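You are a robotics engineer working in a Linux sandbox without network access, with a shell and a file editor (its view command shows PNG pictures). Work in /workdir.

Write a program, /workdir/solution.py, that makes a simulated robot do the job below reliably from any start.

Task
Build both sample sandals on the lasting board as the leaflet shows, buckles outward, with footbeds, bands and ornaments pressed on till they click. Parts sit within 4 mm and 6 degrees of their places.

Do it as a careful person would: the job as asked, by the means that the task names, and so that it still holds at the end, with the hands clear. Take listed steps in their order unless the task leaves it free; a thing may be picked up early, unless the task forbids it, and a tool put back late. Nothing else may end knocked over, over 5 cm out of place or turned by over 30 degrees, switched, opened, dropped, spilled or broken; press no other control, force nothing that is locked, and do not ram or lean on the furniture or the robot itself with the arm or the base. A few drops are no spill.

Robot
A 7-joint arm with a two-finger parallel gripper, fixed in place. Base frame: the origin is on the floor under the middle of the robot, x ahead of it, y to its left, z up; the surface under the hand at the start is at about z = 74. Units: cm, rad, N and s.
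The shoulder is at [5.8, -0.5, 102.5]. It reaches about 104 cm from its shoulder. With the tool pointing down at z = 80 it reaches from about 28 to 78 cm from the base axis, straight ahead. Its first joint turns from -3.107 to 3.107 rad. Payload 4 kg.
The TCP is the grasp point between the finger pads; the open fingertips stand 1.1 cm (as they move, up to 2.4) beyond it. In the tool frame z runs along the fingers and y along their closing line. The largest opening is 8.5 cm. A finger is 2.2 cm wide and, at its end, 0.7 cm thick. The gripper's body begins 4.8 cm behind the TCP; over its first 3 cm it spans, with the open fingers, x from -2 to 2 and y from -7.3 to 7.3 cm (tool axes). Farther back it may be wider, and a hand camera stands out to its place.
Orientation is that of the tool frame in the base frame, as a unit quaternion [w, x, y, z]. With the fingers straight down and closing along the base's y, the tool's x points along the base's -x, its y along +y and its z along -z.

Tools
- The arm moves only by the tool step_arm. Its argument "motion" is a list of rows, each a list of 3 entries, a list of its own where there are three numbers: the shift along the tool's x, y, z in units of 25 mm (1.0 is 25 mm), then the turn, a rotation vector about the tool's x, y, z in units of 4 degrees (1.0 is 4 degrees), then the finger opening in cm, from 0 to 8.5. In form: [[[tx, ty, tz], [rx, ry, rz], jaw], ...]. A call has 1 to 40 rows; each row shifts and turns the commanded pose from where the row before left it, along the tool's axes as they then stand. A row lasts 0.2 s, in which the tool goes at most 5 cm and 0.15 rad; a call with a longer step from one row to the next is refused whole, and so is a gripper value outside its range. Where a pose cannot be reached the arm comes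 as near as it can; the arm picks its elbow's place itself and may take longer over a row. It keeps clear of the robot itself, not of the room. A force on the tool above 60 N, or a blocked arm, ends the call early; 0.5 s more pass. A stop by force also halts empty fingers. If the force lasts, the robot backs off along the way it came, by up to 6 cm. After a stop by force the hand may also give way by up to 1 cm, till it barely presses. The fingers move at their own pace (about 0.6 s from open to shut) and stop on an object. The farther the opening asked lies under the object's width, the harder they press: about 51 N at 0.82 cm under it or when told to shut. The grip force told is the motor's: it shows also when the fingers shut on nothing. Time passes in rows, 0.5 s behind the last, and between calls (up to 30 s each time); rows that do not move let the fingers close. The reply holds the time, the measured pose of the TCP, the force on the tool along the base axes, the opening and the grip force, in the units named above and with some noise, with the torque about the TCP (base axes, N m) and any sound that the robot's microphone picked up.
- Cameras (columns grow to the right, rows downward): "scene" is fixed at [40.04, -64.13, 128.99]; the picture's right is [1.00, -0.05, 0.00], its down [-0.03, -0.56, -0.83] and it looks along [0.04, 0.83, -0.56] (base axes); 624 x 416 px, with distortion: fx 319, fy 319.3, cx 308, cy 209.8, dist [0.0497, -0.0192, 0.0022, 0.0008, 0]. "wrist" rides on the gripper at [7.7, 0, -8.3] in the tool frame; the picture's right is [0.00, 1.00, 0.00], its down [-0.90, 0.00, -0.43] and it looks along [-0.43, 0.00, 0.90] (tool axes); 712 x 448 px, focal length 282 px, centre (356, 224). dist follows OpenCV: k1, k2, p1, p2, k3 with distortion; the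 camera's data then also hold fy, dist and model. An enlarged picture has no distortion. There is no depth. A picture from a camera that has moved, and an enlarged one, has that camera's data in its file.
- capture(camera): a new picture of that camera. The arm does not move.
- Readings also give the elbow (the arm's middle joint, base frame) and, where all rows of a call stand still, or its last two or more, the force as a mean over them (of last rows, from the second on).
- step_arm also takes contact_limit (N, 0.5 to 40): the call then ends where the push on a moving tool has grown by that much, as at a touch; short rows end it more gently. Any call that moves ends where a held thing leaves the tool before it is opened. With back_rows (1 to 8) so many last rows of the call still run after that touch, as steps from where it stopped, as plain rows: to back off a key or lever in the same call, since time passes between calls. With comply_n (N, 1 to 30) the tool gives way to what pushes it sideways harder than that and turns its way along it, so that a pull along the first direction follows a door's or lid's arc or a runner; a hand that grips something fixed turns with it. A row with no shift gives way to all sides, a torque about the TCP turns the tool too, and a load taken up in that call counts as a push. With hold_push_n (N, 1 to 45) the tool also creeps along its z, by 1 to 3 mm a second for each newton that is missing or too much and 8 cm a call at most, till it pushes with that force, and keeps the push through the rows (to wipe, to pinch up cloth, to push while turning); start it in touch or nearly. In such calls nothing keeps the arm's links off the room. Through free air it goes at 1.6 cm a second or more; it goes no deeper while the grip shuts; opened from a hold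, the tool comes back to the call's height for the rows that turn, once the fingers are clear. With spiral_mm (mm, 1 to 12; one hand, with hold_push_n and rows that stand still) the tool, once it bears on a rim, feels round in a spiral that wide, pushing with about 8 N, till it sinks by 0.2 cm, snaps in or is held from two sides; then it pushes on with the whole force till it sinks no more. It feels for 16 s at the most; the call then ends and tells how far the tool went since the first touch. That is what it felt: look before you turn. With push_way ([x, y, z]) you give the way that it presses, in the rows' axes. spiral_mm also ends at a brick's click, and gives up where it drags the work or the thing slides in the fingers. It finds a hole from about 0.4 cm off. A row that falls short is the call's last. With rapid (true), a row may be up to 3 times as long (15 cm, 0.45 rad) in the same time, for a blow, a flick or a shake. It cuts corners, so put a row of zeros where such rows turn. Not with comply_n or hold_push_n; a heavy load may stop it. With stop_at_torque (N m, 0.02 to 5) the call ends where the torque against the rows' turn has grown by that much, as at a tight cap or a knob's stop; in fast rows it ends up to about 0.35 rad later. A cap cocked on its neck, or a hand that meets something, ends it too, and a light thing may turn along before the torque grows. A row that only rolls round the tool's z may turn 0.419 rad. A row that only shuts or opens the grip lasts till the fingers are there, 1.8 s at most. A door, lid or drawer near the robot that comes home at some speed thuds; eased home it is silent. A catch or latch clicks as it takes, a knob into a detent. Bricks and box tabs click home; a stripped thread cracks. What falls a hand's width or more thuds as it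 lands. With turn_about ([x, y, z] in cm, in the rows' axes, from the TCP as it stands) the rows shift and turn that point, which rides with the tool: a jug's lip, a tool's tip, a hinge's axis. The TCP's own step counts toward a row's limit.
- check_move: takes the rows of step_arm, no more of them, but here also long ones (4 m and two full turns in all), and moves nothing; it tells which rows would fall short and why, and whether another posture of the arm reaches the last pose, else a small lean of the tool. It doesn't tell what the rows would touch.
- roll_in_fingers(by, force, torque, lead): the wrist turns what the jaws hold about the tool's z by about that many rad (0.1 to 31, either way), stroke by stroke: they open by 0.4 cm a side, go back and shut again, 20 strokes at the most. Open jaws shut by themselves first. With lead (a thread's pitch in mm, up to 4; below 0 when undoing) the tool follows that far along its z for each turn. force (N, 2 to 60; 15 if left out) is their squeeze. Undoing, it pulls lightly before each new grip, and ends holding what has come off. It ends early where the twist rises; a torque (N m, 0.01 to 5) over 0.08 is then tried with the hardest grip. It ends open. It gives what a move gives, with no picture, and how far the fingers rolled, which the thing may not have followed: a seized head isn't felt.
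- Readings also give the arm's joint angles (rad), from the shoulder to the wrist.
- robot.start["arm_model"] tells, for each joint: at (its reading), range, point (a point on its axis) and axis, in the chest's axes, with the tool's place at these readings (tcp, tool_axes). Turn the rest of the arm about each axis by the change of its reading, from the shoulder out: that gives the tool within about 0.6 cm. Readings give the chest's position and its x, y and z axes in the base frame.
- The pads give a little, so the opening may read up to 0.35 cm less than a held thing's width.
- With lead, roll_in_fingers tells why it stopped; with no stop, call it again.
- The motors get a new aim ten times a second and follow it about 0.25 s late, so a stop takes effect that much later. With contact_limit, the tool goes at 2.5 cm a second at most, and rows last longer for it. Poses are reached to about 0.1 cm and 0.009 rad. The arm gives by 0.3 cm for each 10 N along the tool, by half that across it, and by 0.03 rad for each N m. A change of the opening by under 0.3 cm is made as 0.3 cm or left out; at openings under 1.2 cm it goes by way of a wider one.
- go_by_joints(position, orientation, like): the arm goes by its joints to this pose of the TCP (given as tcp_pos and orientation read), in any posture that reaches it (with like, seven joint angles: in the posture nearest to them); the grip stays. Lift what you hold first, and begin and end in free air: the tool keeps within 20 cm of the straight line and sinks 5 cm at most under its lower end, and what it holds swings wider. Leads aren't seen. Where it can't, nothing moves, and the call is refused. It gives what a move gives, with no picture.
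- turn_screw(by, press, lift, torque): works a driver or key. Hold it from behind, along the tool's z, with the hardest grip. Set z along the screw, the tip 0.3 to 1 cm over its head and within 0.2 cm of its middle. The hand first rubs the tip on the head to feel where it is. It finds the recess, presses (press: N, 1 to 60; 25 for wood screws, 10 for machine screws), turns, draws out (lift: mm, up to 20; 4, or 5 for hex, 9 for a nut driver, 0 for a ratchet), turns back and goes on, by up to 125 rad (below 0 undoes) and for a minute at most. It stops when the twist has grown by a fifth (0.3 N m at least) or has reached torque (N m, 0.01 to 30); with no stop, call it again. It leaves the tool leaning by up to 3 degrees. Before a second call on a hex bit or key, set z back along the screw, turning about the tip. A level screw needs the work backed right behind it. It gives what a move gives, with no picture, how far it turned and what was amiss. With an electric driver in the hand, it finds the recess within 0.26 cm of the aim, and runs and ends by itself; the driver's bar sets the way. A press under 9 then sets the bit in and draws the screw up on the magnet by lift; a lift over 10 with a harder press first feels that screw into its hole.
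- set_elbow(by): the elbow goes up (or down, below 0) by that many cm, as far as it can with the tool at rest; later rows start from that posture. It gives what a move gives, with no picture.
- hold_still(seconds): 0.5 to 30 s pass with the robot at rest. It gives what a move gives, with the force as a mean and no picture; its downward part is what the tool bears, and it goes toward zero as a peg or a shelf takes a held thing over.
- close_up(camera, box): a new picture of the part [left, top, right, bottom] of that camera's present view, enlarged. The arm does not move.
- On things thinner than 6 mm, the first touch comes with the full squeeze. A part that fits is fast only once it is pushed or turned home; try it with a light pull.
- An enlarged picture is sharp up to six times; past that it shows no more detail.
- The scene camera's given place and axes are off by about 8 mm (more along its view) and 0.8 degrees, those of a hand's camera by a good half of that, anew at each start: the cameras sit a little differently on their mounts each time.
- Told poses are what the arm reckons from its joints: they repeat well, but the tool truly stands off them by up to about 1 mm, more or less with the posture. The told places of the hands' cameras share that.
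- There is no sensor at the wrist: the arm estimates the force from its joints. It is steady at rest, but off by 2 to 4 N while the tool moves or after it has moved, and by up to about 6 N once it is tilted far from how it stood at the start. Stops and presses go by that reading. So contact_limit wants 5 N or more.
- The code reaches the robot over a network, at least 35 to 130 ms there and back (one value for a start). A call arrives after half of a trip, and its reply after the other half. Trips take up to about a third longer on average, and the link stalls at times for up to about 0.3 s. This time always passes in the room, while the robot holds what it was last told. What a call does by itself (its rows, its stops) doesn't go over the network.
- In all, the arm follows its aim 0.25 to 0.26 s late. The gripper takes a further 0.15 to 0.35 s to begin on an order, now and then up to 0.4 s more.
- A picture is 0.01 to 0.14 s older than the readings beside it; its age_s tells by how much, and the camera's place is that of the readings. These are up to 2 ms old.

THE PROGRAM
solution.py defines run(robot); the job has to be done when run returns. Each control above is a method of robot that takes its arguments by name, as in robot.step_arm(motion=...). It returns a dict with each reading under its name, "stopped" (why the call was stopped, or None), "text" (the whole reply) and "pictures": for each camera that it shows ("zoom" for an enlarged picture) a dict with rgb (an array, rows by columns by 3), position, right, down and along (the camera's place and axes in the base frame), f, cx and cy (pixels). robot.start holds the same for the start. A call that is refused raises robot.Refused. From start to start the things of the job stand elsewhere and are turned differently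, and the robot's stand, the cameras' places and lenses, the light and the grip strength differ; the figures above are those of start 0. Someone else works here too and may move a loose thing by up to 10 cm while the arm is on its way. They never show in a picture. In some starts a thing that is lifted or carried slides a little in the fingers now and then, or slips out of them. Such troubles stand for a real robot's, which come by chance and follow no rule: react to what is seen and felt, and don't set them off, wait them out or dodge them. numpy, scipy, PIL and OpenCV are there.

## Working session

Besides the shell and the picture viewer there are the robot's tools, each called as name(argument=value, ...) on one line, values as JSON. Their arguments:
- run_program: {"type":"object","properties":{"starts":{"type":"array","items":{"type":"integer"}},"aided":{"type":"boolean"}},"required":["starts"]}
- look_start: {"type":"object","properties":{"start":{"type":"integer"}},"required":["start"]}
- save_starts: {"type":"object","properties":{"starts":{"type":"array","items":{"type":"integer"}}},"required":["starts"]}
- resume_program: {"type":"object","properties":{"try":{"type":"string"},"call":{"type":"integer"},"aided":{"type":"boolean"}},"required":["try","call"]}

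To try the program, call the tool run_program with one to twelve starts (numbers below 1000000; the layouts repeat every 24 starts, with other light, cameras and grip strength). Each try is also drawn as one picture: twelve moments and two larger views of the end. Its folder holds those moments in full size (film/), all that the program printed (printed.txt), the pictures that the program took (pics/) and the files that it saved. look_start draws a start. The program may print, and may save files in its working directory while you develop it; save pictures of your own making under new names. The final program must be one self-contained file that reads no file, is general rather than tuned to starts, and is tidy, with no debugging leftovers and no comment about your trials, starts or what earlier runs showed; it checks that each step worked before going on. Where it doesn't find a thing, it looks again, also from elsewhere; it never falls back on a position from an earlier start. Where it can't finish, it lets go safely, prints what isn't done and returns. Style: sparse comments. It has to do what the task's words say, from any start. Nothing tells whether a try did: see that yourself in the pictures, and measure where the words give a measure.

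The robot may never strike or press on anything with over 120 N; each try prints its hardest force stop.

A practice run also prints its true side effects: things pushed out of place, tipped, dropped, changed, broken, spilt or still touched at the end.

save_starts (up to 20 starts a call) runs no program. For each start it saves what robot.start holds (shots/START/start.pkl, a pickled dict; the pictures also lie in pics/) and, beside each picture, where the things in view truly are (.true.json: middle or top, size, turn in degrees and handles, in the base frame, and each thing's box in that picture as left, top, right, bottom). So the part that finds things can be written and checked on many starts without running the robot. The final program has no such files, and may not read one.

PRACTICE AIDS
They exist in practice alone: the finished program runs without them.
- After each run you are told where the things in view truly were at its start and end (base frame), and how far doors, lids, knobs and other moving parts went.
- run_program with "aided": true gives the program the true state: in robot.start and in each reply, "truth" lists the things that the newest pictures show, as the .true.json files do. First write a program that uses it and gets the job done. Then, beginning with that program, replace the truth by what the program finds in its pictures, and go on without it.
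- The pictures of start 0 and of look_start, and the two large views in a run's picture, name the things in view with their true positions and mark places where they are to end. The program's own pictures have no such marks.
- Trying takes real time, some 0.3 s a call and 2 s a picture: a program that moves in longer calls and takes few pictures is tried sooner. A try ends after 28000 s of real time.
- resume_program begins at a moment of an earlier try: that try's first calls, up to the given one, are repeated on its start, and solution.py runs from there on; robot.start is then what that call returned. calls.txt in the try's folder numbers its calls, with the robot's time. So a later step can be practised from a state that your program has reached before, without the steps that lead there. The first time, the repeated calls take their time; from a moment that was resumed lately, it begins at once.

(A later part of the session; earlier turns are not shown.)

```bash
cd /workdir && cat src/h_find.py src/hh_fallen.py
```

```text
# ---------------------------------------------------------------- finding things
# Colours are (lightness, greenness, blueness) on a log scale, less those of the table.

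TINTS = {'outsole': [(-0.42, -0.19, -0.54), (-0.67, -0.15, -0.05)],
         'midsole': [(0.06, -0.07, -0.62), (0.6, -0.15, -0.06)],
         'footbed': [(0.14, -0.1, -0.57), (0.44, -0.11, -0.16)],
         'band': [(-0.49, -0.42, -0.58), (-0.48, -0.19, 0.31)],
         'concho': [(-0.45, 0.07, -0.89), (-0.12, -0.15, -0.02)],
         'flower': [(0.51, -0.14, -0.05), (0.19, 0.09, -0.95)]}
BOARD_TINT, RECESS_TINT, LAST_TINT = (0.3, -0.15, 0.03), (-0.25, -0.14, 0.19), (0.2, 0.15, -1.1)


def tint_of(part):
    return TINTS[part.kind.split()[-1]][part.side == RIGHT]


def tints(rgb):
    log = np.log(rgb + 6)
    red, green, blue = np.moveaxis(log, -1, 0)
    return np.stack([log.mean(-1), green - (red + blue) / 2, blue - red], -1)


def table_tint(views):
    colours = np.vstack([tints(view.rgb[::3, ::3]).reshape(-1, 3) for view in views])
    green = (colours[:, 1] > 0.09) & (np.abs(colours[:, 2]) < 0.4) & (colours[:, 0] > 3.7)
    if green.mean() < 0.02:
        raise Trouble('the table is not in view')
    return np.median(colours[green], 0)


def in_sight(view, room, points):
    """Which points the view shows, steeply enough and clear of the leaflet."""
    rays = view.camera[:3, 3] - points
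    seen = view.shows(points) & (unit(rays)[..., 2] > 0.5)
    for share in np.linspace(0, 1, 30):
        seen &= room.to_leaflet(points + share * rays) > 1.0
    return seen


class Chart:
    """A view redrawn on a level plane around a point."""

    def __init__(self, view, room, table, middle, half, scale):
        self.view, self.scale, self.z, self.origin = view, scale, middle[2], middle[:2] - half
        count = 4 * int(half * scale / 2)
        self.points = self.places(grid(np.arange(count), np.arange(count))[:, ::-1]).reshape(count, count, 3)
        seen = in_sight(view, room, self.points[2::4, 2::4])
        self.seen = cv2.resize(seen.astype(np.float32), (count, count)) > 0.99
        self.colours = tints(view.sample(view.project(self.points))) - table
        _, green, blue = np.moveaxis(self.colours, -1, 0)
        self.bare = self.seen & (green > -0.06) & (blue > -0.3) & (blue < 0.15)
        if self.bare.sum() > 20 * scale ** 2:
            self.colours[..., 0] -= np.percentile(self.colours[self.bare, 0], 60)

    def places(self, pixels):
        return np.c_[self.origin + (pixels + 0.5) / self.scale, np.full(len(pixels), self.z)]

    def pixels(self, points):
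        """Where the camera sees points on the plane."""
        eye = self.view.camera[:3, 3]
        flat = eye + (points - eye) * (self.z - eye[2]) / np.minimum(points[..., 2:] - eye[2], -1)
        return (flat[..., :2] - self.origin) * self.scale - 0.5

    def like(self, tint):
        return np.clip(2.5 - np.linalg.norm((self.colours - tint) / (0.25, 0.04, 0.08), axis=-1), 0, 1) * self.seen

    def outlines(self, hulls, T):
        faces = []
        for hull in hulls:
            low, high = (self.pixels(apply(T, ring)) for ring in hull)
            faces += [low, high, *np.stack([low, high, np.roll(high, 1, 0), np.roll(low, 1, 0)], 1)]
        return faces

    def mask(self, hulls, T):
        return drawn(self.outlines(hulls, T), self.seen.shape) > 0

    def blobs(self, mask, least, most=np.inf):
        """The pixels of each patch whose area lies in the given range."""
        _, labels, stats, _ = cv2.connectedComponentsWithStats(mask.astype(np.uint8))
        areas = stats[:, cv2.CC_STAT_AREA] / self.scale ** 2
        return [labels == k for k in range(1, len(areas)) if least < areas[k] < most]

    def matches(self, evidence, hulls, poses, rim, within=None):
        """For each pose: how well the outline can be slid onto the evidence, and the pose that gives."""
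        found = []
        for T in poses:
            outlines = self.outlines(hulls, T)
            corners = np.vstack(outlines)
            low = np.floor(corners.min(0) - rim * self.scale - 1)
            size = np.ceil(corners.max(0) + rim * self.scale + 2 - low).astype(int)
            inside = drawn([outline - low for outline in outlines], size[::-1])
            around = swollen(drawn([hull_of(corners - low)], size[::-1]), rim * self.scale)
            hit, near = (cv2.filter2D(evidence.astype(np.float32), -1, kernel.astype(np.float32),
                                      borderType=cv2.BORDER_CONSTANT) for kernel in (inside, around))
            score = 2 * hit / (inside.sum() + near) * (1 if within is None else within)
            at = np.unravel_index(score.argmax(), score.shape)[::-1]
            found.append((score.max(), shift(*(at - size // 2 - low) / self.scale) @ T))
        return sorted(found, key=lambda match: -match[0])


def fit_level(views, shape, guess, play, angle, others=(), search=True):
    """Like fit, for a thing that can only slide and turn on a level surface."""
    middle = shape.points.mean(0)
    return fit(views, shape, guess, [play, play, 0.02, 0.001, 0.001, angle], pose(guess[:3, :3].T, middle), others, search)


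def fit_any_height(view, shape, guess, play):
    """Like fit_level, with a camera whose place along its view is not yet known."""
    best, ray = (guess, 0), unit(guess[:3, 3] - view.camera[:3, 3])
    for depth in (0, 0.7, -0.7, 1.4, -1.4, 2.1, -2.1):
        with contextlib.suppress(Trouble):
            found = fit([view], shape, shift(*depth * ray) @ guess, [play, play, 0.5, 0.01, 0.01, 0.045 * play])
            best = max(best, found, key=lambda other: other[1])
        if best[1] > 0.9:
            break
    return best


def spot_board(chart, shape):
    """The board's pose if the chart shows it."""
    hulls = [[np.c_[outline, np.full(len(outline), BOARD_TOP)]] * 2 for outline in recesses()]
    poses = [planar(*chart.view.camera[:2, 3], yaw) for yaw in np.radians(range(0, 360, 5))]
    fits = []
    for score, T in chart.matches(chart.like(RECESS_TINT), hulls, poses, 1.0)[:1]:
        if score > 0.5:
            fits = [fit_any_height(chart.view, shape, T @ planar(0, 0, yaw, 0), 1.5) for yaw in (0, np.pi)]
    T, share = max(fits, key=lambda found: found[1], default=(None, 0))
    return T if share > 0.45 else None


def spot_sole(chart, free, part, twin=None):
    """How well the chart shows the sole, and where. twin is the sole of like colour and outline, if there is one."""
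    evidence = chart.like(tint_of(part)) * free
    poses = [planar(*chart.view.camera[:2, 3], yaw) for yaw in np.radians(range(0, 360, 6))]
    for _ in range(2):
        if evidence.sum() < 70 * chart.scale ** 2:
            break
        score, guess = chart.matches(evidence, part.shape.hulls[:1], poses, 0.6)[0]
        if score < 0.65:
            break
        with contextlib.suppress(Trouble):
            T, share = max((fit_level([chart.view], part.shape, guess @ planar(0, 0, yaw, 0), 1.2, 0.08)
                            for yaw in (0, np.pi)), key=lambda found: found[1])
            if share > 0.5 and (twin is None or darkness(chart.view, part, T) > darkness(chart.view, twin, T)):
                return score + share, T
        evidence = evidence * ~chart.mask(part.shape.hulls, guess)
    return 0, None


def darkness(view, part, T):
    """How much darker than the rest of its top a sole is where its holes or slots should be."""
    holes = ([(x, 0) for x in PEGS] if part.kind == 'midsole' else
             [(x, part.side * y + leg) for x, y, half, _, _ in BANDS.values() for leg in (-half, half)])
    points = apply(T, np.c_[holes, np.full(len(holes), 0.9)][:, None] + grid((0, 1.9), (0,), (0,)))
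    light = tints(view.sample(view.project(points)))[view.shows(points).all(1), :, 0]
    return np.median(light[:, 1] - light[:, 0]) if len(light) else 0


def buckle_righted(view, part, T):
    """The pose T of a part; for a buckle band turned half round if the buckle shows on the other leg."""
    if part.kind != 'buckle band':
        return T
    other = T @ pose(HALF_TURN)
    this_leg, other_leg = (support([view], part.shape, place, marks=True) for place in (T, other))
    log('buckle', round(this_leg, 2), round(other_leg, 2))  #DEV
    return other if other_leg > this_leg + 0.1 else T


def identify(chart, evidence, place, parts):
    """Which of the small parts lies at the place, and how."""
    within = np.linalg.norm(chart.points - place, axis=-1) < 3.5
    guesses, fits = [], []
    for part in {part.kind: part for part in parts}.values():
        for rest in part.rests[:3 if part.kind in BANDS else 1]:
            span = 360 // len(part.symmetries) if rest[2, 2] > 0.9 else 360
            poses = [planar(*place[:2], yaw) @ rest for yaw in np.radians(range(0, span, 10))]
            guesses.append((*chart.matches(evidence, part.shape.hulls, poses, 0.7, within)[0], part))
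    for score, guess, part in guesses:
        if score > max(0.5, max(other[0] for other in guesses) - 0.2):
            with contextlib.suppress(Trouble):
                T, share = fit_level([chart.view], part.shape, guess, 0.4, 0.15)
                trim = support([chart.view], part.shape, T, marks=True) if part.kind in BANDS else 0.5
                fits += [(score + 2 * share + 0.4 * trim, T, part.kind, part.shape)] * int(share > 0.4)
    if not fits:
        return None, None
    _, T, kind, shape = max(fits, key=lambda found: found[0])
    blue = np.median(chart.colours[chart.mask(shape.hulls, T), 2])
    side = LEFT if {'concho': blue < -0.35, 'flower': blue > -0.45}.get(kind, blue < -0.02) else RIGHT
    return next((part for part in parts if (part.kind, part.side) == (kind, side)), None), T


# ---------------------------------------------------------------- finding a part that has fallen

def hue_gap(a, b):
    return np.linalg.norm(np.subtract(a, b)[..., 1:] * (2.5, 1), axis=-1)


class Clues:
    """What a chart shows of a part's colour, and of edges, that the known things do not account for.

    things: the shape, pose and colour of each known thing, the low ones first.
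    """

    def __init__(self, chart, part, things):
        self.chart, scale, tint = chart, chart.scale, tint_of(part)
        tolerance = 0.1 + 0.35 * hue_gap(tint, BOARD_TINT)
        alike, lines = np.zeros((2, *chart.seen.shape), np.uint8)
        for shape, T, other in things:
            outlines = chart.outlines(shape.hulls, T)
            alike[drawn(outlines, alike.shape) > 0] = hue_gap(other, tint) < 1.3 * tolerance
            cv2.polylines(lines, [np.round(outline).astype(np.int32) for outline in outlines], True, 1)
        alike, clear = swollen(alike, 0.3 * scale), ~swollen(~chart.seen, 0.3 * scale)
        coloured = cv2.medianBlur((hue_gap(chart.colours, tint) < tolerance).astype(np.uint8), 3) > 0
        edges = cv2.Canny(np.clip(128 + 100 * chart.colours, 0, 255).astype(np.uint8), 30, 70) > 0
        edges &= clear & ~swollen(lines, 0.25 * scale)
        signs = coloured & clear & (~alike | swollen(edges, 0.15 * scale))
        self.density = cv2.GaussianBlur(signs.astype(np.float32), (0, 0), part.size / 4 * scale)
        self.blind = (coloured & alike) | ~clear
        self.to_signs, self.to_edges = (cv2.distanceTransform((~mask).astype(np.uint8), cv2.DIST_L2, 3) / scale
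                                        for mask in (signs, edges))

    def at(self, image, points):
        pixels = np.clip((self.chart.pixels(points) + 0.5).astype(np.int32), 0, len(image) - 1)
        return image[pixels[..., 1], pixels[..., 0]]

    def peaks(self):
        """Places where signs of the part gather, and how densely."""
        highest = (self.density > 0.06) & (self.density == cv2.dilate(self.density, np.ones((9, 9))))
        return list(zip(self.chart.points[highest], self.density[highest]))

    def agreement(self, blur):
        colour, edge = (1 / (1 + (distance / blur) ** 2) for distance in (self.to_signs, self.to_edges))
        return np.maximum(colour, 0.6 * self.blind) + edge


def likely_poses(clues, ground, part, place, count=320):
    """Tumbles the part about the place till it agrees with the clues; returns the best of the different outcomes."""
    random, shape, size = np.random.default_rng(0), part.shape, part.size
    middle = shape.points.mean(0)
    some = random.permutation(np.flatnonzero(~shape.marks & ~shape.smooth))[:80]
    points, faces = shape.points[some] - middle, (shape.faces_a[some], shape.faces_b[some])
    R = Rotation.from_quat(random.normal(size=(count, 4))).as_matrix()
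    p = place + random.normal(0, size / 12, (count, 3))
    # Some of the trials keep to the ways in which the part rests on a level surface.
    level = np.arange(24 * len(part.rests)).reshape(-1, 24)
    R[level] = turn(Z, np.radians(range(0, 360, 15))) @ np.array(part.rests)[:, None, :3, :3]

    def rating(R, p, images):
        world = points @ np.swapaxes(R, 1, 2) + p[:, None]
        total = -np.clip((ground.height(world) - world[..., 2]).max(1) - 0.1, 0, 1)
        for c, image in zip(clues, images):
            eye = ((c.chart.view.camera[:3, 3] - p)[:, None] @ R)[:, 0]
            facing = (eye @ faces[0].T > 0) | (eye @ faces[1].T > 0)
            total += (c.at(image, world) * facing).sum(1) / (facing.sum(1) + 1) / len(clues)
        return total

    for blur in np.geomspace(size / 10, 0.08, 4):
        images = [c.agreement(blur) for c in clues]
        score = rating(R, p, images)
        for _ in range(70):
            moves, turns = random.normal(size=(2, count, 3)) * random.uniform(0.1, 1.2, (2, count, 1)) * blur
            turns[level, :2] = 0
            new_R, new_p = Rotation.from_rotvec(turns * 2.5 / size).as_matrix() @ R, p + moves
            new_score = rating(new_R, new_p, images)
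            better = new_score > score
            R[better], p[better], score[better] = new_R[better], new_p[better], new_score[better]
    outcomes = pose(R, p) @ shift(*-middle)
    poses = [outcomes[group[score[group].argmax()]] for group in level]
    for T in outcomes[np.argsort(-score)[:120]]:
        if len(poses) < len(level) + 4 and all(mismatch(part, T, other).max() > 0.4 for other in poses):
            poses.append(T)
    return poses


def mismatch(part, A, B):
    """How far apart two poses of a part are at most: sideways, and in height."""
    errors = [np.abs(apply(A, part.points) - apply(B @ turned, part.points)) for turned in part.symmetries]
    return np.array(min((np.linalg.norm(error[:, :2], axis=1).max(), error[:, 2].max()) for error in errors))


def spot_fallen(clues, ground, part, place, others):
    """The pose of a part that may lie any way round near the place, and how well it fits."""
    views, size = [c.chart.view for c in clues], part.size
    across = np.arange(-3 - size / 4, 3.1 + size / 4, 0.3)
    spots = grid(place[0] + across, place[1] + across, np.arange(TABLE + 0.5, TABLE + 10, 0.3))
    density = np.sort([c.at(c.density, spots) for c in clues], 0)[:-1].prod(0)
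    density *= np.abs(spots[:, 2] - ground.height(spots) - 1.5) < 3
    middle = shift(*part.shape.points.mean(0))
    other_way = OVERTURNED @ shift(z=0.3) if part.kind in ORNAMENTS else pose(HALF_TURN)
    fits = [(None, 0, 0)]
    for guess in likely_poses(clues, ground, part, spots[density.argmax()]):
        for T in [guess, guess @ other_way][:1 + (part.kind in (*ORNAMENTS, 'buckle band'))]:
            with contextlib.suppress(Trouble):
                T = fit(views, part.shape, T, [0.2] * 3 + [0.4 / size] * 3, middle, others)[0]
                # Each view sees it a little elsewhere.
                alone = [fit([view], part.shape, T, [0.1] * 3 + [0.01] * 3, middle, others, False) for view in views]
                share = np.mean([share for _, share in alone])
                marks = np.mean([support([view], part.shape, S, others, True) for view, (S, _) in zip(views, alone)])
                fits.append((T, share, share + 0.5 * marks))
    log('fallen', *[(round(T[2, 2], 2), round(a, 2), round(b, 2)) for T, a, b in sorted(fits[1:], key=lambda f: -f[2])[:6]])  #DEV
    return max(fits, key=lambda found: found[2])[:2]
```

```bash
cd /workdir && cat src/i_bench.py
```

```text
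# ---------------------------------------------------------------- the bench

LEAFLET_BEFORE_BOARD = 20.8
LAST_HEIGHT, TALLEST = 8.0, 27.0


def patch(T, xs, ys):
    """Points over a rectangle of the plane of T."""
    return apply(T, grid(np.linspace(*xs, 5), np.linspace(*ys, 5), (0,)))


def clumps(points, size):
    """Splits points into groups no bigger than size."""
    while len(points) > 15:
        end = points[np.linalg.norm(points - points.mean(0), axis=1).argmax()]
        near = np.linalg.norm(points - end, axis=1) < size
        yield points[near]
        points = points[~near]


def narrow_end(points):
    """The heading in which a long patch of centred points tapers."""
    axis = np.linalg.eigh(points.T @ points)[1][:, -1]
    return heading(axis * np.sum((points @ axis) ** 3))


class Bench:
    """Keeps track of what lies where, and moves the arm between it."""

    def __init__(self, robot):
        self.arm = Arm(robot)
        self.eyes = Eyes(self.arm)
        self.camera = np.array(robot.start['pictures']['scene']['position'])
        self.parts, self.board_shape, self.last_shape = make_parts(), board_shape(), last_shape()
        self.board = self.leaflet = self.table = self.edge = None
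        self.lasts = []
        self.in_hand = self.held = None

    def room(self, without=None):
        if self.edge is None:
            return Room(self.camera, self.leaflet, TABLE + (TALLEST if self.leaflet is None else LAST_HEIGHT))
        room = Room(self.camera, self.leaflet)
        room.heights[drawn([(hull_of((self.edge[:, None] + circle(12)).reshape(-1, 2)) + EXTENT) / CELL],
                           room.heights.shape) == 0] = TABLE + TALLEST
        room.add(self.board_shape, self.board)
        for place in self.lasts:
            room.add(self.last_shape, shift(z=1) @ place, 1.0)
        for part in self.parts:
            if part not in (without, self.in_hand) and part.pose is not None:
                room.add(part.shape, part.pose)
        return room

    def load(self):
        return None if self.in_hand is None else apply(self.held, self.in_hand.points)

    def go(self, target):
        for joints in self.room().route(self.arm.joints, joints_for(target)[0], self.arm.gap, self.load()):
            if self.arm.swing(joints):
                raise Trouble(f'the arm stopped on its way: {self.arm.stopped}')

    def look_at(self, points, distance, **wishes):
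        self.go(self.eyes.viewpoint(self.room(), points, distance, **wishes))
        return self.eyes.look(points)

    def chart(self, view, middle, half, scale):
        return Chart(view, Room(self.camera, self.leaflet), self.table, np.r_[middle[:2], TABLE + 1], half, scale)

    def find_board(self):
        self.arm.glide(shift(z=max(2, TABLE + TALLEST + 9 - self.arm.tool[2, 3])) @ self.arm.tool, OPEN)
        start = heading(self.arm.tool[:3, 3] - SHOULDER)
        ways = np.r_[np.clip(start, -2.4, 0.6), np.arange(1.2, -2.8, -0.5)]
        for way in [ways[0], *sorted(ways[1:], key=lambda other: abs(other - start))]:
            with contextlib.suppress(Trouble):
                view = self.look_at(patch(planar(*SHOULDER[:2], way), (45, 80), (-40, 40)), 48, yaw=way)
                self.table = table_tint([view])
                self.board = spot_board(self.chart(view, view.camera[:3, 3], 60, 2), self.board_shape)
                if self.board is not None:
                    self.board = planar(*self.board[:2, 3], heading(self.board[:, 0]))
                    return
        raise Trouble('the lasting board was not found')

    def find_leaflet(self, views):
        """The leaflet stands before the board; its edges tell exactly where."""
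        shape, usual = leaflet_shape(), self.board @ shift(-LEAFLET_BEFORE_BOARD)
        best = usual, 0.5
        for play, angle in ((1.5, 0.03), (5, 0.12), (11, 0.25)):
            with contextlib.suppress(Trouble):
                found = fit_level(views, shape, usual, play, angle)
                best = max(best, found, key=lambda other: other[1])
            if best[1] > 0.7:
                break
        self.leaflet = best[0]

    def calibrate(self, views):
        for yaw, distance in ((0, 24), (1.6, 27), (-1.6, 27), (2.5, 30)):
            views.append(self.look_at(patch(self.board @ shift(z=BOARD_TOP), (-13, 13), (-11, 11)), distance,
                                      yaw=heading(self.board[:, 0]) + yaw))
        for play in (1.5, 0.25):
            fits = [fit_any_height(view, self.board_shape, self.board, play) for view in views]
            good = [(view, place) for view, (place, share) in zip(views, fits) if share > 0.6]
            if len(good) < 3:
                raise Trouble('the lasting board was not seen well enough')
            self.board = self.eyes.calibrate([view for view, _ in good], self.board_shape, [place for _, place in good])
            for view in views:
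                view.camera = view.told @ self.eyes.correction

    def overview(self, across):
        return self.look_at(patch(self.board, (-40, 26), (across - 21, across + 21)), 48)

    def get_bearings(self):
        self.find_board()
        middle = self.look_at(patch(self.board, (-26, 14), (-24, 24)), 48)
        self.find_leaflet([middle])
        sides = [self.overview(across) for across in (-38, 38)]
        self.calibrate([middle])
        views = [middle, *sides]
        for view in views:
            view.camera = view.told @ self.eyes.correction
        self.find_leaflet(views)
        self.map_table(views)
        self.sweep(views)
        checkpoint(self, 'survey')  #DEV

    def survey(self):
        if self.edge is not None: return  #DEV
        for tries_left in (2, 1, 0):
            try:
                return self.get_bearings()
            except Trouble:
                if not tries_left:
                    raise

    def map_table(self, views):
        """Finds the table's outline and the lasts on it."""
        charts = [self.chart(view, self.board[:3, 3], 80, 3) for view in views]
        bare = cv2.erode(np.any([chart.bare & (np.abs(chart.colours[..., 0]) < 0.6) for chart in charts], 0).astype(np.uint8),
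                         np.ones((3, 3)))
        self.edge = hull_of(charts[0].points[max(charts[0].blobs(bare, 100), key=np.sum)])
        found = []
        for chart in charts:
            yellow = chart.seen & (chart.colours[..., 2] < -0.75) & (chart.colours[..., 1] > 0) & self.on_table(chart)
            for blob in chart.blobs(yellow, 30):
                middle = chart.points[blob].mean(0)
                poses = [planar(*middle[:2], narrow_end(chart.points[blob] - middle) + yaw)
                         for yaw in np.radians(range(-18, 19, 6))]
                found.append(chart.matches(blob, self.last_shape.hulls, poses, 1.0)[0])
        self.lasts = []
        for _, place in sorted(found, key=lambda match: -match[0]):
            if all(apart(place, other)[0] > 7 for other in self.lasts):
                self.lasts.append(place)

    def on_table(self, chart):
        return drawn([(self.edge - chart.origin) * chart.scale - 0.5], chart.seen.shape) > 0

    def unexplained(self, chart, margin):
        """Where the chart shows the table, or something on it that is not yet known."""
        known = chart.mask(self.board_shape.hulls, self.board)
        for place in self.lasts:
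            known |= swollen(chart.mask(self.last_shape.hulls, place), 0.4 * chart.scale)
        for part in self.parts:
            if part.pose is not None:
                known |= chart.mask(part.shape.hulls, part.pose)
        return chart.seen & self.on_table(chart) & ~swollen(known, margin * chart.scale)

    def lost(self, kinds):
        return [part for part in self.parts if part.pose is None and part.kind in kinds]

    def sweep(self, views, wanted=None):
        """Searches the views, and then the parts of the table that have been seen least, until no part is lost."""
        spots = grid(np.arange(-110, 110, 3.0), np.arange(-110, 110, 3.0), (TABLE + 1,))
        room = self.room()
        inside = drawn([(self.edge + EXTENT) / CELL], room.heights.shape)[tuple(cells(spots).T[::-1])] > 0
        spots = spots[inside & (room.to_leaflet(spots) > 1) & (np.linalg.norm(spots - SHOULDER, axis=1) < 106)]
        near = np.linalg.norm(spots[:, None] - spots, axis=2) < 17
        doubt, fresh, tried = np.ones(len(spots)), views, []
        for _ in range(8):
            self.search(fresh)
            if wanted and fresh and (wanted.pose is None or wanted.upset):
                self.retrieve(wanted, fresh[0], tried)
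            if all(part.pose is not None for part in self.parts):
                return
            for view in fresh:
                doubt[np.all([in_sight(view, room, spots + way) for way in grid((-2, 2), (-2, 2), (0,))], 0)] *= 0.1
            chosen = near[(near @ doubt).argmax()]
            chosen = chosen & (doubt > 0.5 * doubt[chosen].max())
            doubt[chosen] *= 0.5
            views, fresh = [*views], []
            with contextlib.suppress(Trouble):
                fresh.append(self.look_at(spots[chosen], 40, avoid=views))
            views += fresh

    def search(self, views):
        """Finds the lost parts that the views show, going closer for the small ones."""
        charts = [self.chart(view, view.camera[:3, 3], 1.2 * (view.camera[2, 3] - TABLE), 2.5) for view in views]
        for part in self.lost(THICKNESS):
            twins = [other for other in self.parts if part.base and other.base and other.kind in THICKNESS
                     and other.side == part.side and other is not part]
            part.pose = max((spot_sole(chart, self.unexplained(chart, 0), part, *twins) for chart in charts),
                            key=lambda found: found[0], default=(0, None))[1]
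        places = []
        for view in views:
            chart = self.chart(view, view.camera[:3, 3], 1.1 * (view.camera[2, 3] - TABLE), 5)
            odd = self.unexplained(chart, 0.7) & ~chart.bare & (cv2.erode(self.on_table(chart).astype(np.uint8), np.ones((9, 9))) > 0)
            for blob in chart.blobs(swollen(odd, 1), 2.5, 70):
                for points in clumps(chart.points[blob & odd], 8.5):
                    place = (points.min(0) + points.max(0)) / 2
                    places.append((unit(view.camera[:3, 3] - place)[2], place, points))
        left = []
        for _, place, points in sorted(places, key=lambda found: -found[0]):
            if all(np.linalg.norm(place - other) > 2.5 for other, _ in left):
                left.append((place, points))
        while left and self.lost([*BANDS, *ORNAMENTS]):
            place, points = left.pop(np.argmin([np.linalg.norm(other - self.arm.tool[:3, 3]) for other, _ in left]))
            if not self.accounted_for(points):
                with contextlib.suppress(Trouble):
                    self.examine(place, np.linalg.norm(points - place, axis=1).max() + 2.5)

    def accounted_for(self, points):
        known = [apply(part.pose, part.points) for part in self.parts if part.pose is not None and part.kind not in THICKNESS]
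        return bool(known) and (KDTree(np.vstack(known)[:, :2]).query(points[:, :2])[0] < 1.5).mean() > 0.8

    def examine(self, place, radius):
        """Looks closely at a place and notes the small parts there."""
        self.go(self.eyes.viewpoint(self.hands_high(), patch(shift(*place), *[(-radius, radius)] * 2), 27))
        chart = self.chart(self.eyes.look(patch(shift(*place), *[(-radius, radius)] * 2)), place, radius + 1, 10)
        for _ in range(3):
            evidence = self.unexplained(chart, 0.1) & ~chart.bare
            blobs = chart.blobs(swollen(self.unexplained(chart, 0.5) & evidence, 2), 3.5)
            middles = [(chart.points[blob].min(0) + chart.points[blob].max(0)) / 2 for blob in blobs]
            for middle in sorted(middles, key=lambda other: np.linalg.norm(other - place)):
                if np.linalg.norm(middle - place) < radius - 1.5:
                    part, T = identify(chart, evidence, middle, [p for p in self.parts if p.kind not in THICKNESS])
                    if part is not None and not part.done:
                        part.pose = T
                        break
            else:
                return

    def clues(self, view, part, middle, half, scale):
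        things = [(self.board_shape, self.board, BOARD_TINT), *((self.last_shape, T, LAST_TINT) for T in self.lasts)]
        things += [(other.shape, other.pose, tint_of(other if other.kind in THICKNESS else part))
                   for other in self.parts if other.pose is not None and other is not part]
        chart = self.chart(view, middle, half, scale)
        chart.seen &= self.on_table(chart)
        return Clues(chart, part, things)

    def retrieve(self, part, view, tried):
        """Looks from several sides at what may be the part in the view, however and on whatever that lies."""
        eye = view.camera[:3, 3]
        peaks = self.clues(view, part, eye, 1.1 * (eye[2] - TABLE), 6).peaks()
        peaks.sort(key=lambda peak: -peak[1] * np.exp(-np.linalg.norm(peak[0] - eye) / 40))
        log('peaks', *[(p[:2].round(1).tolist(), round(float(d), 2)) for p, d in peaks[:6]])  #DEV
        limit = len(tried) + 4
        for place, _ in peaks:
            if len(tried) < limit and all(np.linalg.norm(place - other) > 3 for other in tried):
                tried.append(place)
                with contextlib.suppress(Trouble):
                    part.pose, part.upset = self.study(part, place), False
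                    return

    def study(self, part, place):
        radius, clues = part.size / 2 + 3.5, []
        while len(clues) < 4:
            area = patch(shift(*place[:2], self.ground().height(place) + 1), *[(-radius, radius)] * 2)
            self.go(self.eyes.viewpoint(self.hands_high(), area, 20 + radius, avoid=[c.chart.view for c in clues]))
            clues.append(self.clues(self.eyes.look(area), part, place, radius + 4, 12))
            if len(clues) == 1:
                peaks = [peak for peak in clues[0].peaks() if np.linalg.norm(peak[0] - place) < radius]
                if not peaks:
                    raise Trouble('nothing like it is there')
                place = max(peaks, key=lambda peak: peak[1])[0]
        ground = self.ground(part)
        found, share = spot_fallen(clues, ground, part, place, self.around(part))
        log('study', part.name, place.round(2).tolist(), [c.chart.view.call for c in clues], show(found), round(share, 2))  #DEV
        checkpoint(self, 'study')  #DEV
        if share < 0.58:
            raise Trouble('it is something else')
        return found

    def around(self, part):
        """The parts already on the sandals, which may hide this one."""
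        return [(other.shape, other.pose) for other in self.parts if other.done and other is not part]

    def ground(self, without=None):
        """What a part can lie on: the table, the board and the soles, each a little smaller than it is."""
        room = Room(self.camera)
        room.add(self.board_shape, self.board, 0)
        for part in self.parts:
            if part.kind in THICKNESS and part.pose is not None and part is not without:
                room.add(part.shape, part.pose, 0)
        room.heights = cv2.erode(room.heights, np.ones((5, 5)))
        return room

    def hands_high(self):
        """The room as it is while some parts may stand anywhere."""
        room = self.room()
        room.heights[room.heights < TABLE + TALLEST] += 6
        return room
```

```bash
cd /workdir && cat src/j_plan.py src/z_run.py
```

```text
# ---------------------------------------------------------------- choosing grasps

RISE = 6.5
REGRASP_COST = 2.0
PRESS_GAP = 0.8
THIN = 1.0


def opening(width):
    return min(OPEN, round(width + 1.4, 1))


def corner_heights(tools, widths):
    """How high the lowest corner of the gripping fingers is."""
    across, aside, along, height = np.moveaxis(tools[..., 2, :], -1, 0)
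    return height + fingertip(widths - 0.2) * along - 1.1 * np.abs(across) - widths / 2 * np.abs(aside)


def reach_costs(part, places, lean_cost=1.0):
    """The cost of each grasp of the part at each place, as far as the arm and the surface under the part go."""
    tools = places[:, None] @ part.grasps
    floor = (places[:, 2, :3] @ part.points.T).min(1) + places[:, 2, 3]
    fine = ((tools[..., 2, 2] < -0.47) & (np.abs(tools[..., 2, 1]) < 0.5)
            & (corner_heights(tools, part.widths) > floor[:, None] + 0.1)
            & (tools[..., 2, :] @ [10, 0, -7.9, 1] > TABLE + 0.6)
            & ((part.widths > THIN) | (np.abs(places[:, 2, :1]) > 0.9)))
    costs = np.full(fine.shape, np.inf)
    if fine.any():
        (low, slack), (high, more) = joints_for(tools[fine]), joints_for(shift(z=RISE) @ tools[fine])
        slack = np.where(np.abs(high - low).max(1) < 0.7, np.minimum(slack, more), -1)
        costs[fine] = np.where(slack > 0, 4 * np.maximum(0.25 - slack, 0), np.inf)
    return costs + part.costs + lean_cost * np.arccos(np.clip(-tools[..., 2, 2], -1, 1)) ** 2


def free_costs(room, part, place, lean_cost=1.0):
    """The cost of each grasp of the part at one place, infinite where the arm or the hand would touch something."""
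    costs = reach_costs(part, place[None], lean_cost)[0]
    for width in np.unique(part.widths):
        some = np.isfinite(costs) & (part.widths == width)
        if some.any():
            tools = place @ part.grasps[some]
            snug = np.where(room.allows(tools, opening(width) + 0.8 * (opening(width) < 7.7)), 0, 0.3)
            costs[some] += np.where(room.allows(tools, opening(width)), snug, np.inf)
    return costs


def elbow_room(room, edge):
    """For each cell of the table, how far away the nearest thing is."""
    taken = (room.heights > TABLE + 0.1) | (drawn([(edge + EXTENT) / CELL], room.heights.shape) == 0)
    foot = apply(room.leaflet, grid((1.5, LEAFLET_SIDE[-1, 0]), (-LEAFLET_WIDTH / 2, LEAFLET_WIDTH / 2), (0,)))
    taken |= drawn([(hull_of(foot) + EXTENT) / CELL], taken.shape) > 0
    return cv2.distanceTransform((~taken).astype(np.uint8), cv2.DIST_L2, 3) * CELL


def spare_places(room, part, edge):
    """Poses in which the part could be put down on the table for another grasp, and what each costs."""
    clear = elbow_room(room, edge)
    spots = grid(np.arange(-90, 90, 2.0), np.arange(-90, 90, 2.0), (0,))
    radius = np.linalg.norm(spots[:, :2] - SHOULDER[:2], axis=1)
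    keep = (radius > 36) & (radius < 84) & (clear[tuple(cells(spots).T[::-1])] > 2.5)
    spots, radius = spots[keep], radius[keep]
    places, costs = [], []
    for rest, yaw in itertools.product(part.rests, np.radians(range(0, 360, 15))):
        turned = planar(0, 0, yaw) @ rest
        at = cells(spots[:, None] + apply(turned, part.points[::2]))
        margin = clear[at[..., 1], at[..., 0]].min(1)
        cost = (np.exp(-margin / 2) + np.abs(radius - 56) / 60
                + np.linalg.norm(spots[:, :2] - part.pose[:2, 3], axis=1) / 150)
        cost[margin < 1.2] = np.inf
        for _ in range(10):
            if not np.isfinite(cost).any():
                break
            best = cost.argmin()
            places.append(shift(*spots[best]) @ turned)
            costs.append(cost[best])
            cost[np.linalg.norm(spots - spots[best], axis=1) < 8] = np.inf
    return np.array(places).reshape(-1, 4, 4), np.array(costs)


def plan_transfer(room, part, here, final, edge):
    """The first move on the cheapest way to the part's seat: a grasp, and where to put it down (None: on its seat).

    here and final are the costs of the grasps where the part lies and on its seat. With no way, the grasp is None.
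    """
    if (here + final).min() < REGRASP_COST + final.min() + 0.7:
        return (here + final).argmin(), None
    if not np.isfinite(here).any() or not np.isfinite(final).any():
        return None, None
    places, extra = spare_places(room, part, edge)
    there, checked = reach_costs(part, places)[:, part.twins].min(1), np.zeros(len(places), bool)
    for _ in range(400):
        holding, resting = [final], []
        for _ in range(3 * (len(places) > 0)):
            resting.append((there + holding[-1]).min(1) + extra + REGRASP_COST)
            holding.append((there + resting[-1][:, None]).min(0))
        totals = here + np.array(holding)
        stops, first = np.unravel_index(totals.argmin(), totals.shape)
        if np.isinf(totals.min()):
            break
        way, grasp = [], first
        for left in range(stops - 1, -1, -1):
            way.append((there[:, grasp] + resting[left]).argmin())
            grasp = (there[way[-1]] + holding[left]).argmin()
        if not way:
            return first, None
        if checked[way].all():
            turned = free_costs(room, part, places[way[0]])[part.twins[:, first]].argmin()
            return first, places[way[0]] @ part.symmetries[turned]
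        for k in way:
            there[k], checked[k] = free_costs(room, part, places[k])[part.twins].min(0), True
    return None, None


def fingertip_poses(point, yaws):
    """Tool poses, upright ones first, that set the nearly shut fingertips on a point of a level surface."""
    lean, yaw = grid(np.radians(sorted(range(-42, 61, 3), key=abs)), yaws).T
    R = pointing_down(yaw, lean)
    tools = pose(R, point + 1.1 * np.sign(lean)[:, None] * R[..., 0] - fingertip(PRESS_GAP) * R[..., 2])
    return tools[joints_for(tools)[1] > 0]


def first_allowed(room, tools, gap, moves, load=None):
    """The first of the tool poses from which each of the moves leads to a free pose."""
    for some in np.array_split(tools, len(tools) // 40 + 1):
        for move in moves:
            some = some[room.allows(shift(*move) @ some, gap, load)]
        if len(some):
            return some[0]
    return None


def dragged(part, spot, way):
    """The poses through which the part goes when a spot of it is dragged by way; it trails behind that spot."""
    middle = apply(part.pose, part.shape.points.mean(0))
    lever = np.linalg.norm((middle - spot)[:2])
    angle = (heading(spot - middle) - heading(way) + np.pi) % (2 * np.pi) - np.pi
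    share = np.linspace(0, 1, 9)[1:]
    turned = (2 * np.arctan(np.tan(angle / 2) * np.exp(-share * np.linalg.norm(way) / lever)) - angle) * (lever > 2.5)
    return pose(turn(Z, turned), spot + share[:, None] * way) @ shift(*-spot) @ part.pose


def plan_drag(room, part, final, edge, worst):
    """A tool pose on top of the part and a shift that drags it to where its grasp costs less than worst."""
    clear, alone = elbow_room(room, edge), Room(room.camera)
    alone.add(part.shape, part.pose)
    spots = apply(part.pose, grid((-7.2, 0, 4.5) if part.kind in THICKNESS else (0,), (0,), part.top[2:]))

    def margin(places):
        at = cells(part.points[::2] @ np.swapaxes(places[:, :3, :3], 1, 2) + places[:, None, :3, 3])
        return clear[at[..., 1], at[..., 0]].min(1)

    options, now = [], margin(part.pose[None])[0]
    for spot, yaw, length in itertools.product(spots, np.radians(range(0, 360, 20)), (5, 9, 14)):
        way = length * turn(Z, yaw) @ X
        places = dragged(part, spot, way)
        if margin(places).min() >= min(now - 0.2, 0.8) and margin(places)[-1] > 1.2:
            cost = (reach_costs(part, places[-1:])[0] + final).min()
            options.append((cost + length / 20 + np.exp(-margin(places)[-1] / 1.5), spot, way, places[-1]))
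    for cost, spot, way, place in sorted(options, key=lambda option: option[0]):
        if cost < worst:
            tools = fingertip_poses(spot, heading(spot - SHOULDER) + np.radians(range(-90, 270, 30)))
            tools = tools[alone.hand_clearance(shift(z=0.2) @ tools, PRESS_GAP)[0] > 0]
            tool = first_allowed(room, tools, PRESS_GAP, [0 * Z, RISE * Z, way / 2, way, way + 3 * Z])
            if tool is not None and (free_costs(room, part, place) + final).min() < worst:
                return tool, way
    return None


def plan_shove(room, part):
    """A tool pose beside the part and a shift that topples it or pushes it into the open."""
    points = apply(part.pose, part.shape.points)
    top = points[points[:, 2] > points[:, 2].max() - 0.5]
    alone = Room(room.camera)
    alone.add(part.shape, part.pose)
    ways = turn(Z, np.radians(range(0, 360, 15))) @ X
    paths = points + np.arange(1, 7)[:, None, None] * ways[:, None, None]
    blocked = ((room.height(paths) > paths[..., 2] + 0.3) | (room.to_leaflet(paths) < 1)).mean((1, 2))
    radius = np.linalg.norm((points.mean(0) + 4 * ways - SHOULDER)[:, :2], axis=1)
    costs = (6 * blocked + np.ptp(points @ ways.T, axis=0) / part.size + np.abs(radius - 56) / 15
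             + np.random.default_rng(part.shoves).uniform(0, 0.4 * part.shoves, len(ways)))
    for way, run_up in itertools.product(ways[np.argsort(costs)], (2.0, 3.0, 4.5)):
        first = top[(top @ way).argmin()]
        spot = (first + top.mean(0)) / 2
        spot = np.r_[(spot - way * (run_up + (spot - first) @ way))[:2], top[:, 2].max() - 0.6]
        tools = fingertip_poses(spot, heading(way) + np.radians(range(0, 360, 45)))
        tools = tools[alone.hand_clearance(tools, PRESS_GAP)[0] > 0]
        way = way * (run_up + 2.5)
        tool = first_allowed(room, tools, PRESS_GAP, [0 * Z, way, way / 2, RISE * Z, way + RISE * Z])
        if tool is not None:
            return tool, way
    raise Trouble('it can neither be gripped nor pushed')


def run(robot):
    builder = begin(robot, Builder)  #DEV builder = Builder(robot)
    try:
        builder.survey()
        for part in builder.parts:
            builder.add(part)
        for part in builder.check():
            print(f'The {part.name} went on, but was not seen to sit right at the end.')
    except (Trouble, robot.Refused) as trouble:
        print(f'Stopped: {trouble}.')
    with contextlib.suppress(Trouble, robot.Refused):
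        builder.stand_clear()
    missing = [part.name for part in builder.parts if not part.done]
    print(f"Not done: {', '.join(missing)}." if missing else 'Both sandals are built.')
    dump(builder)  #DEV
```

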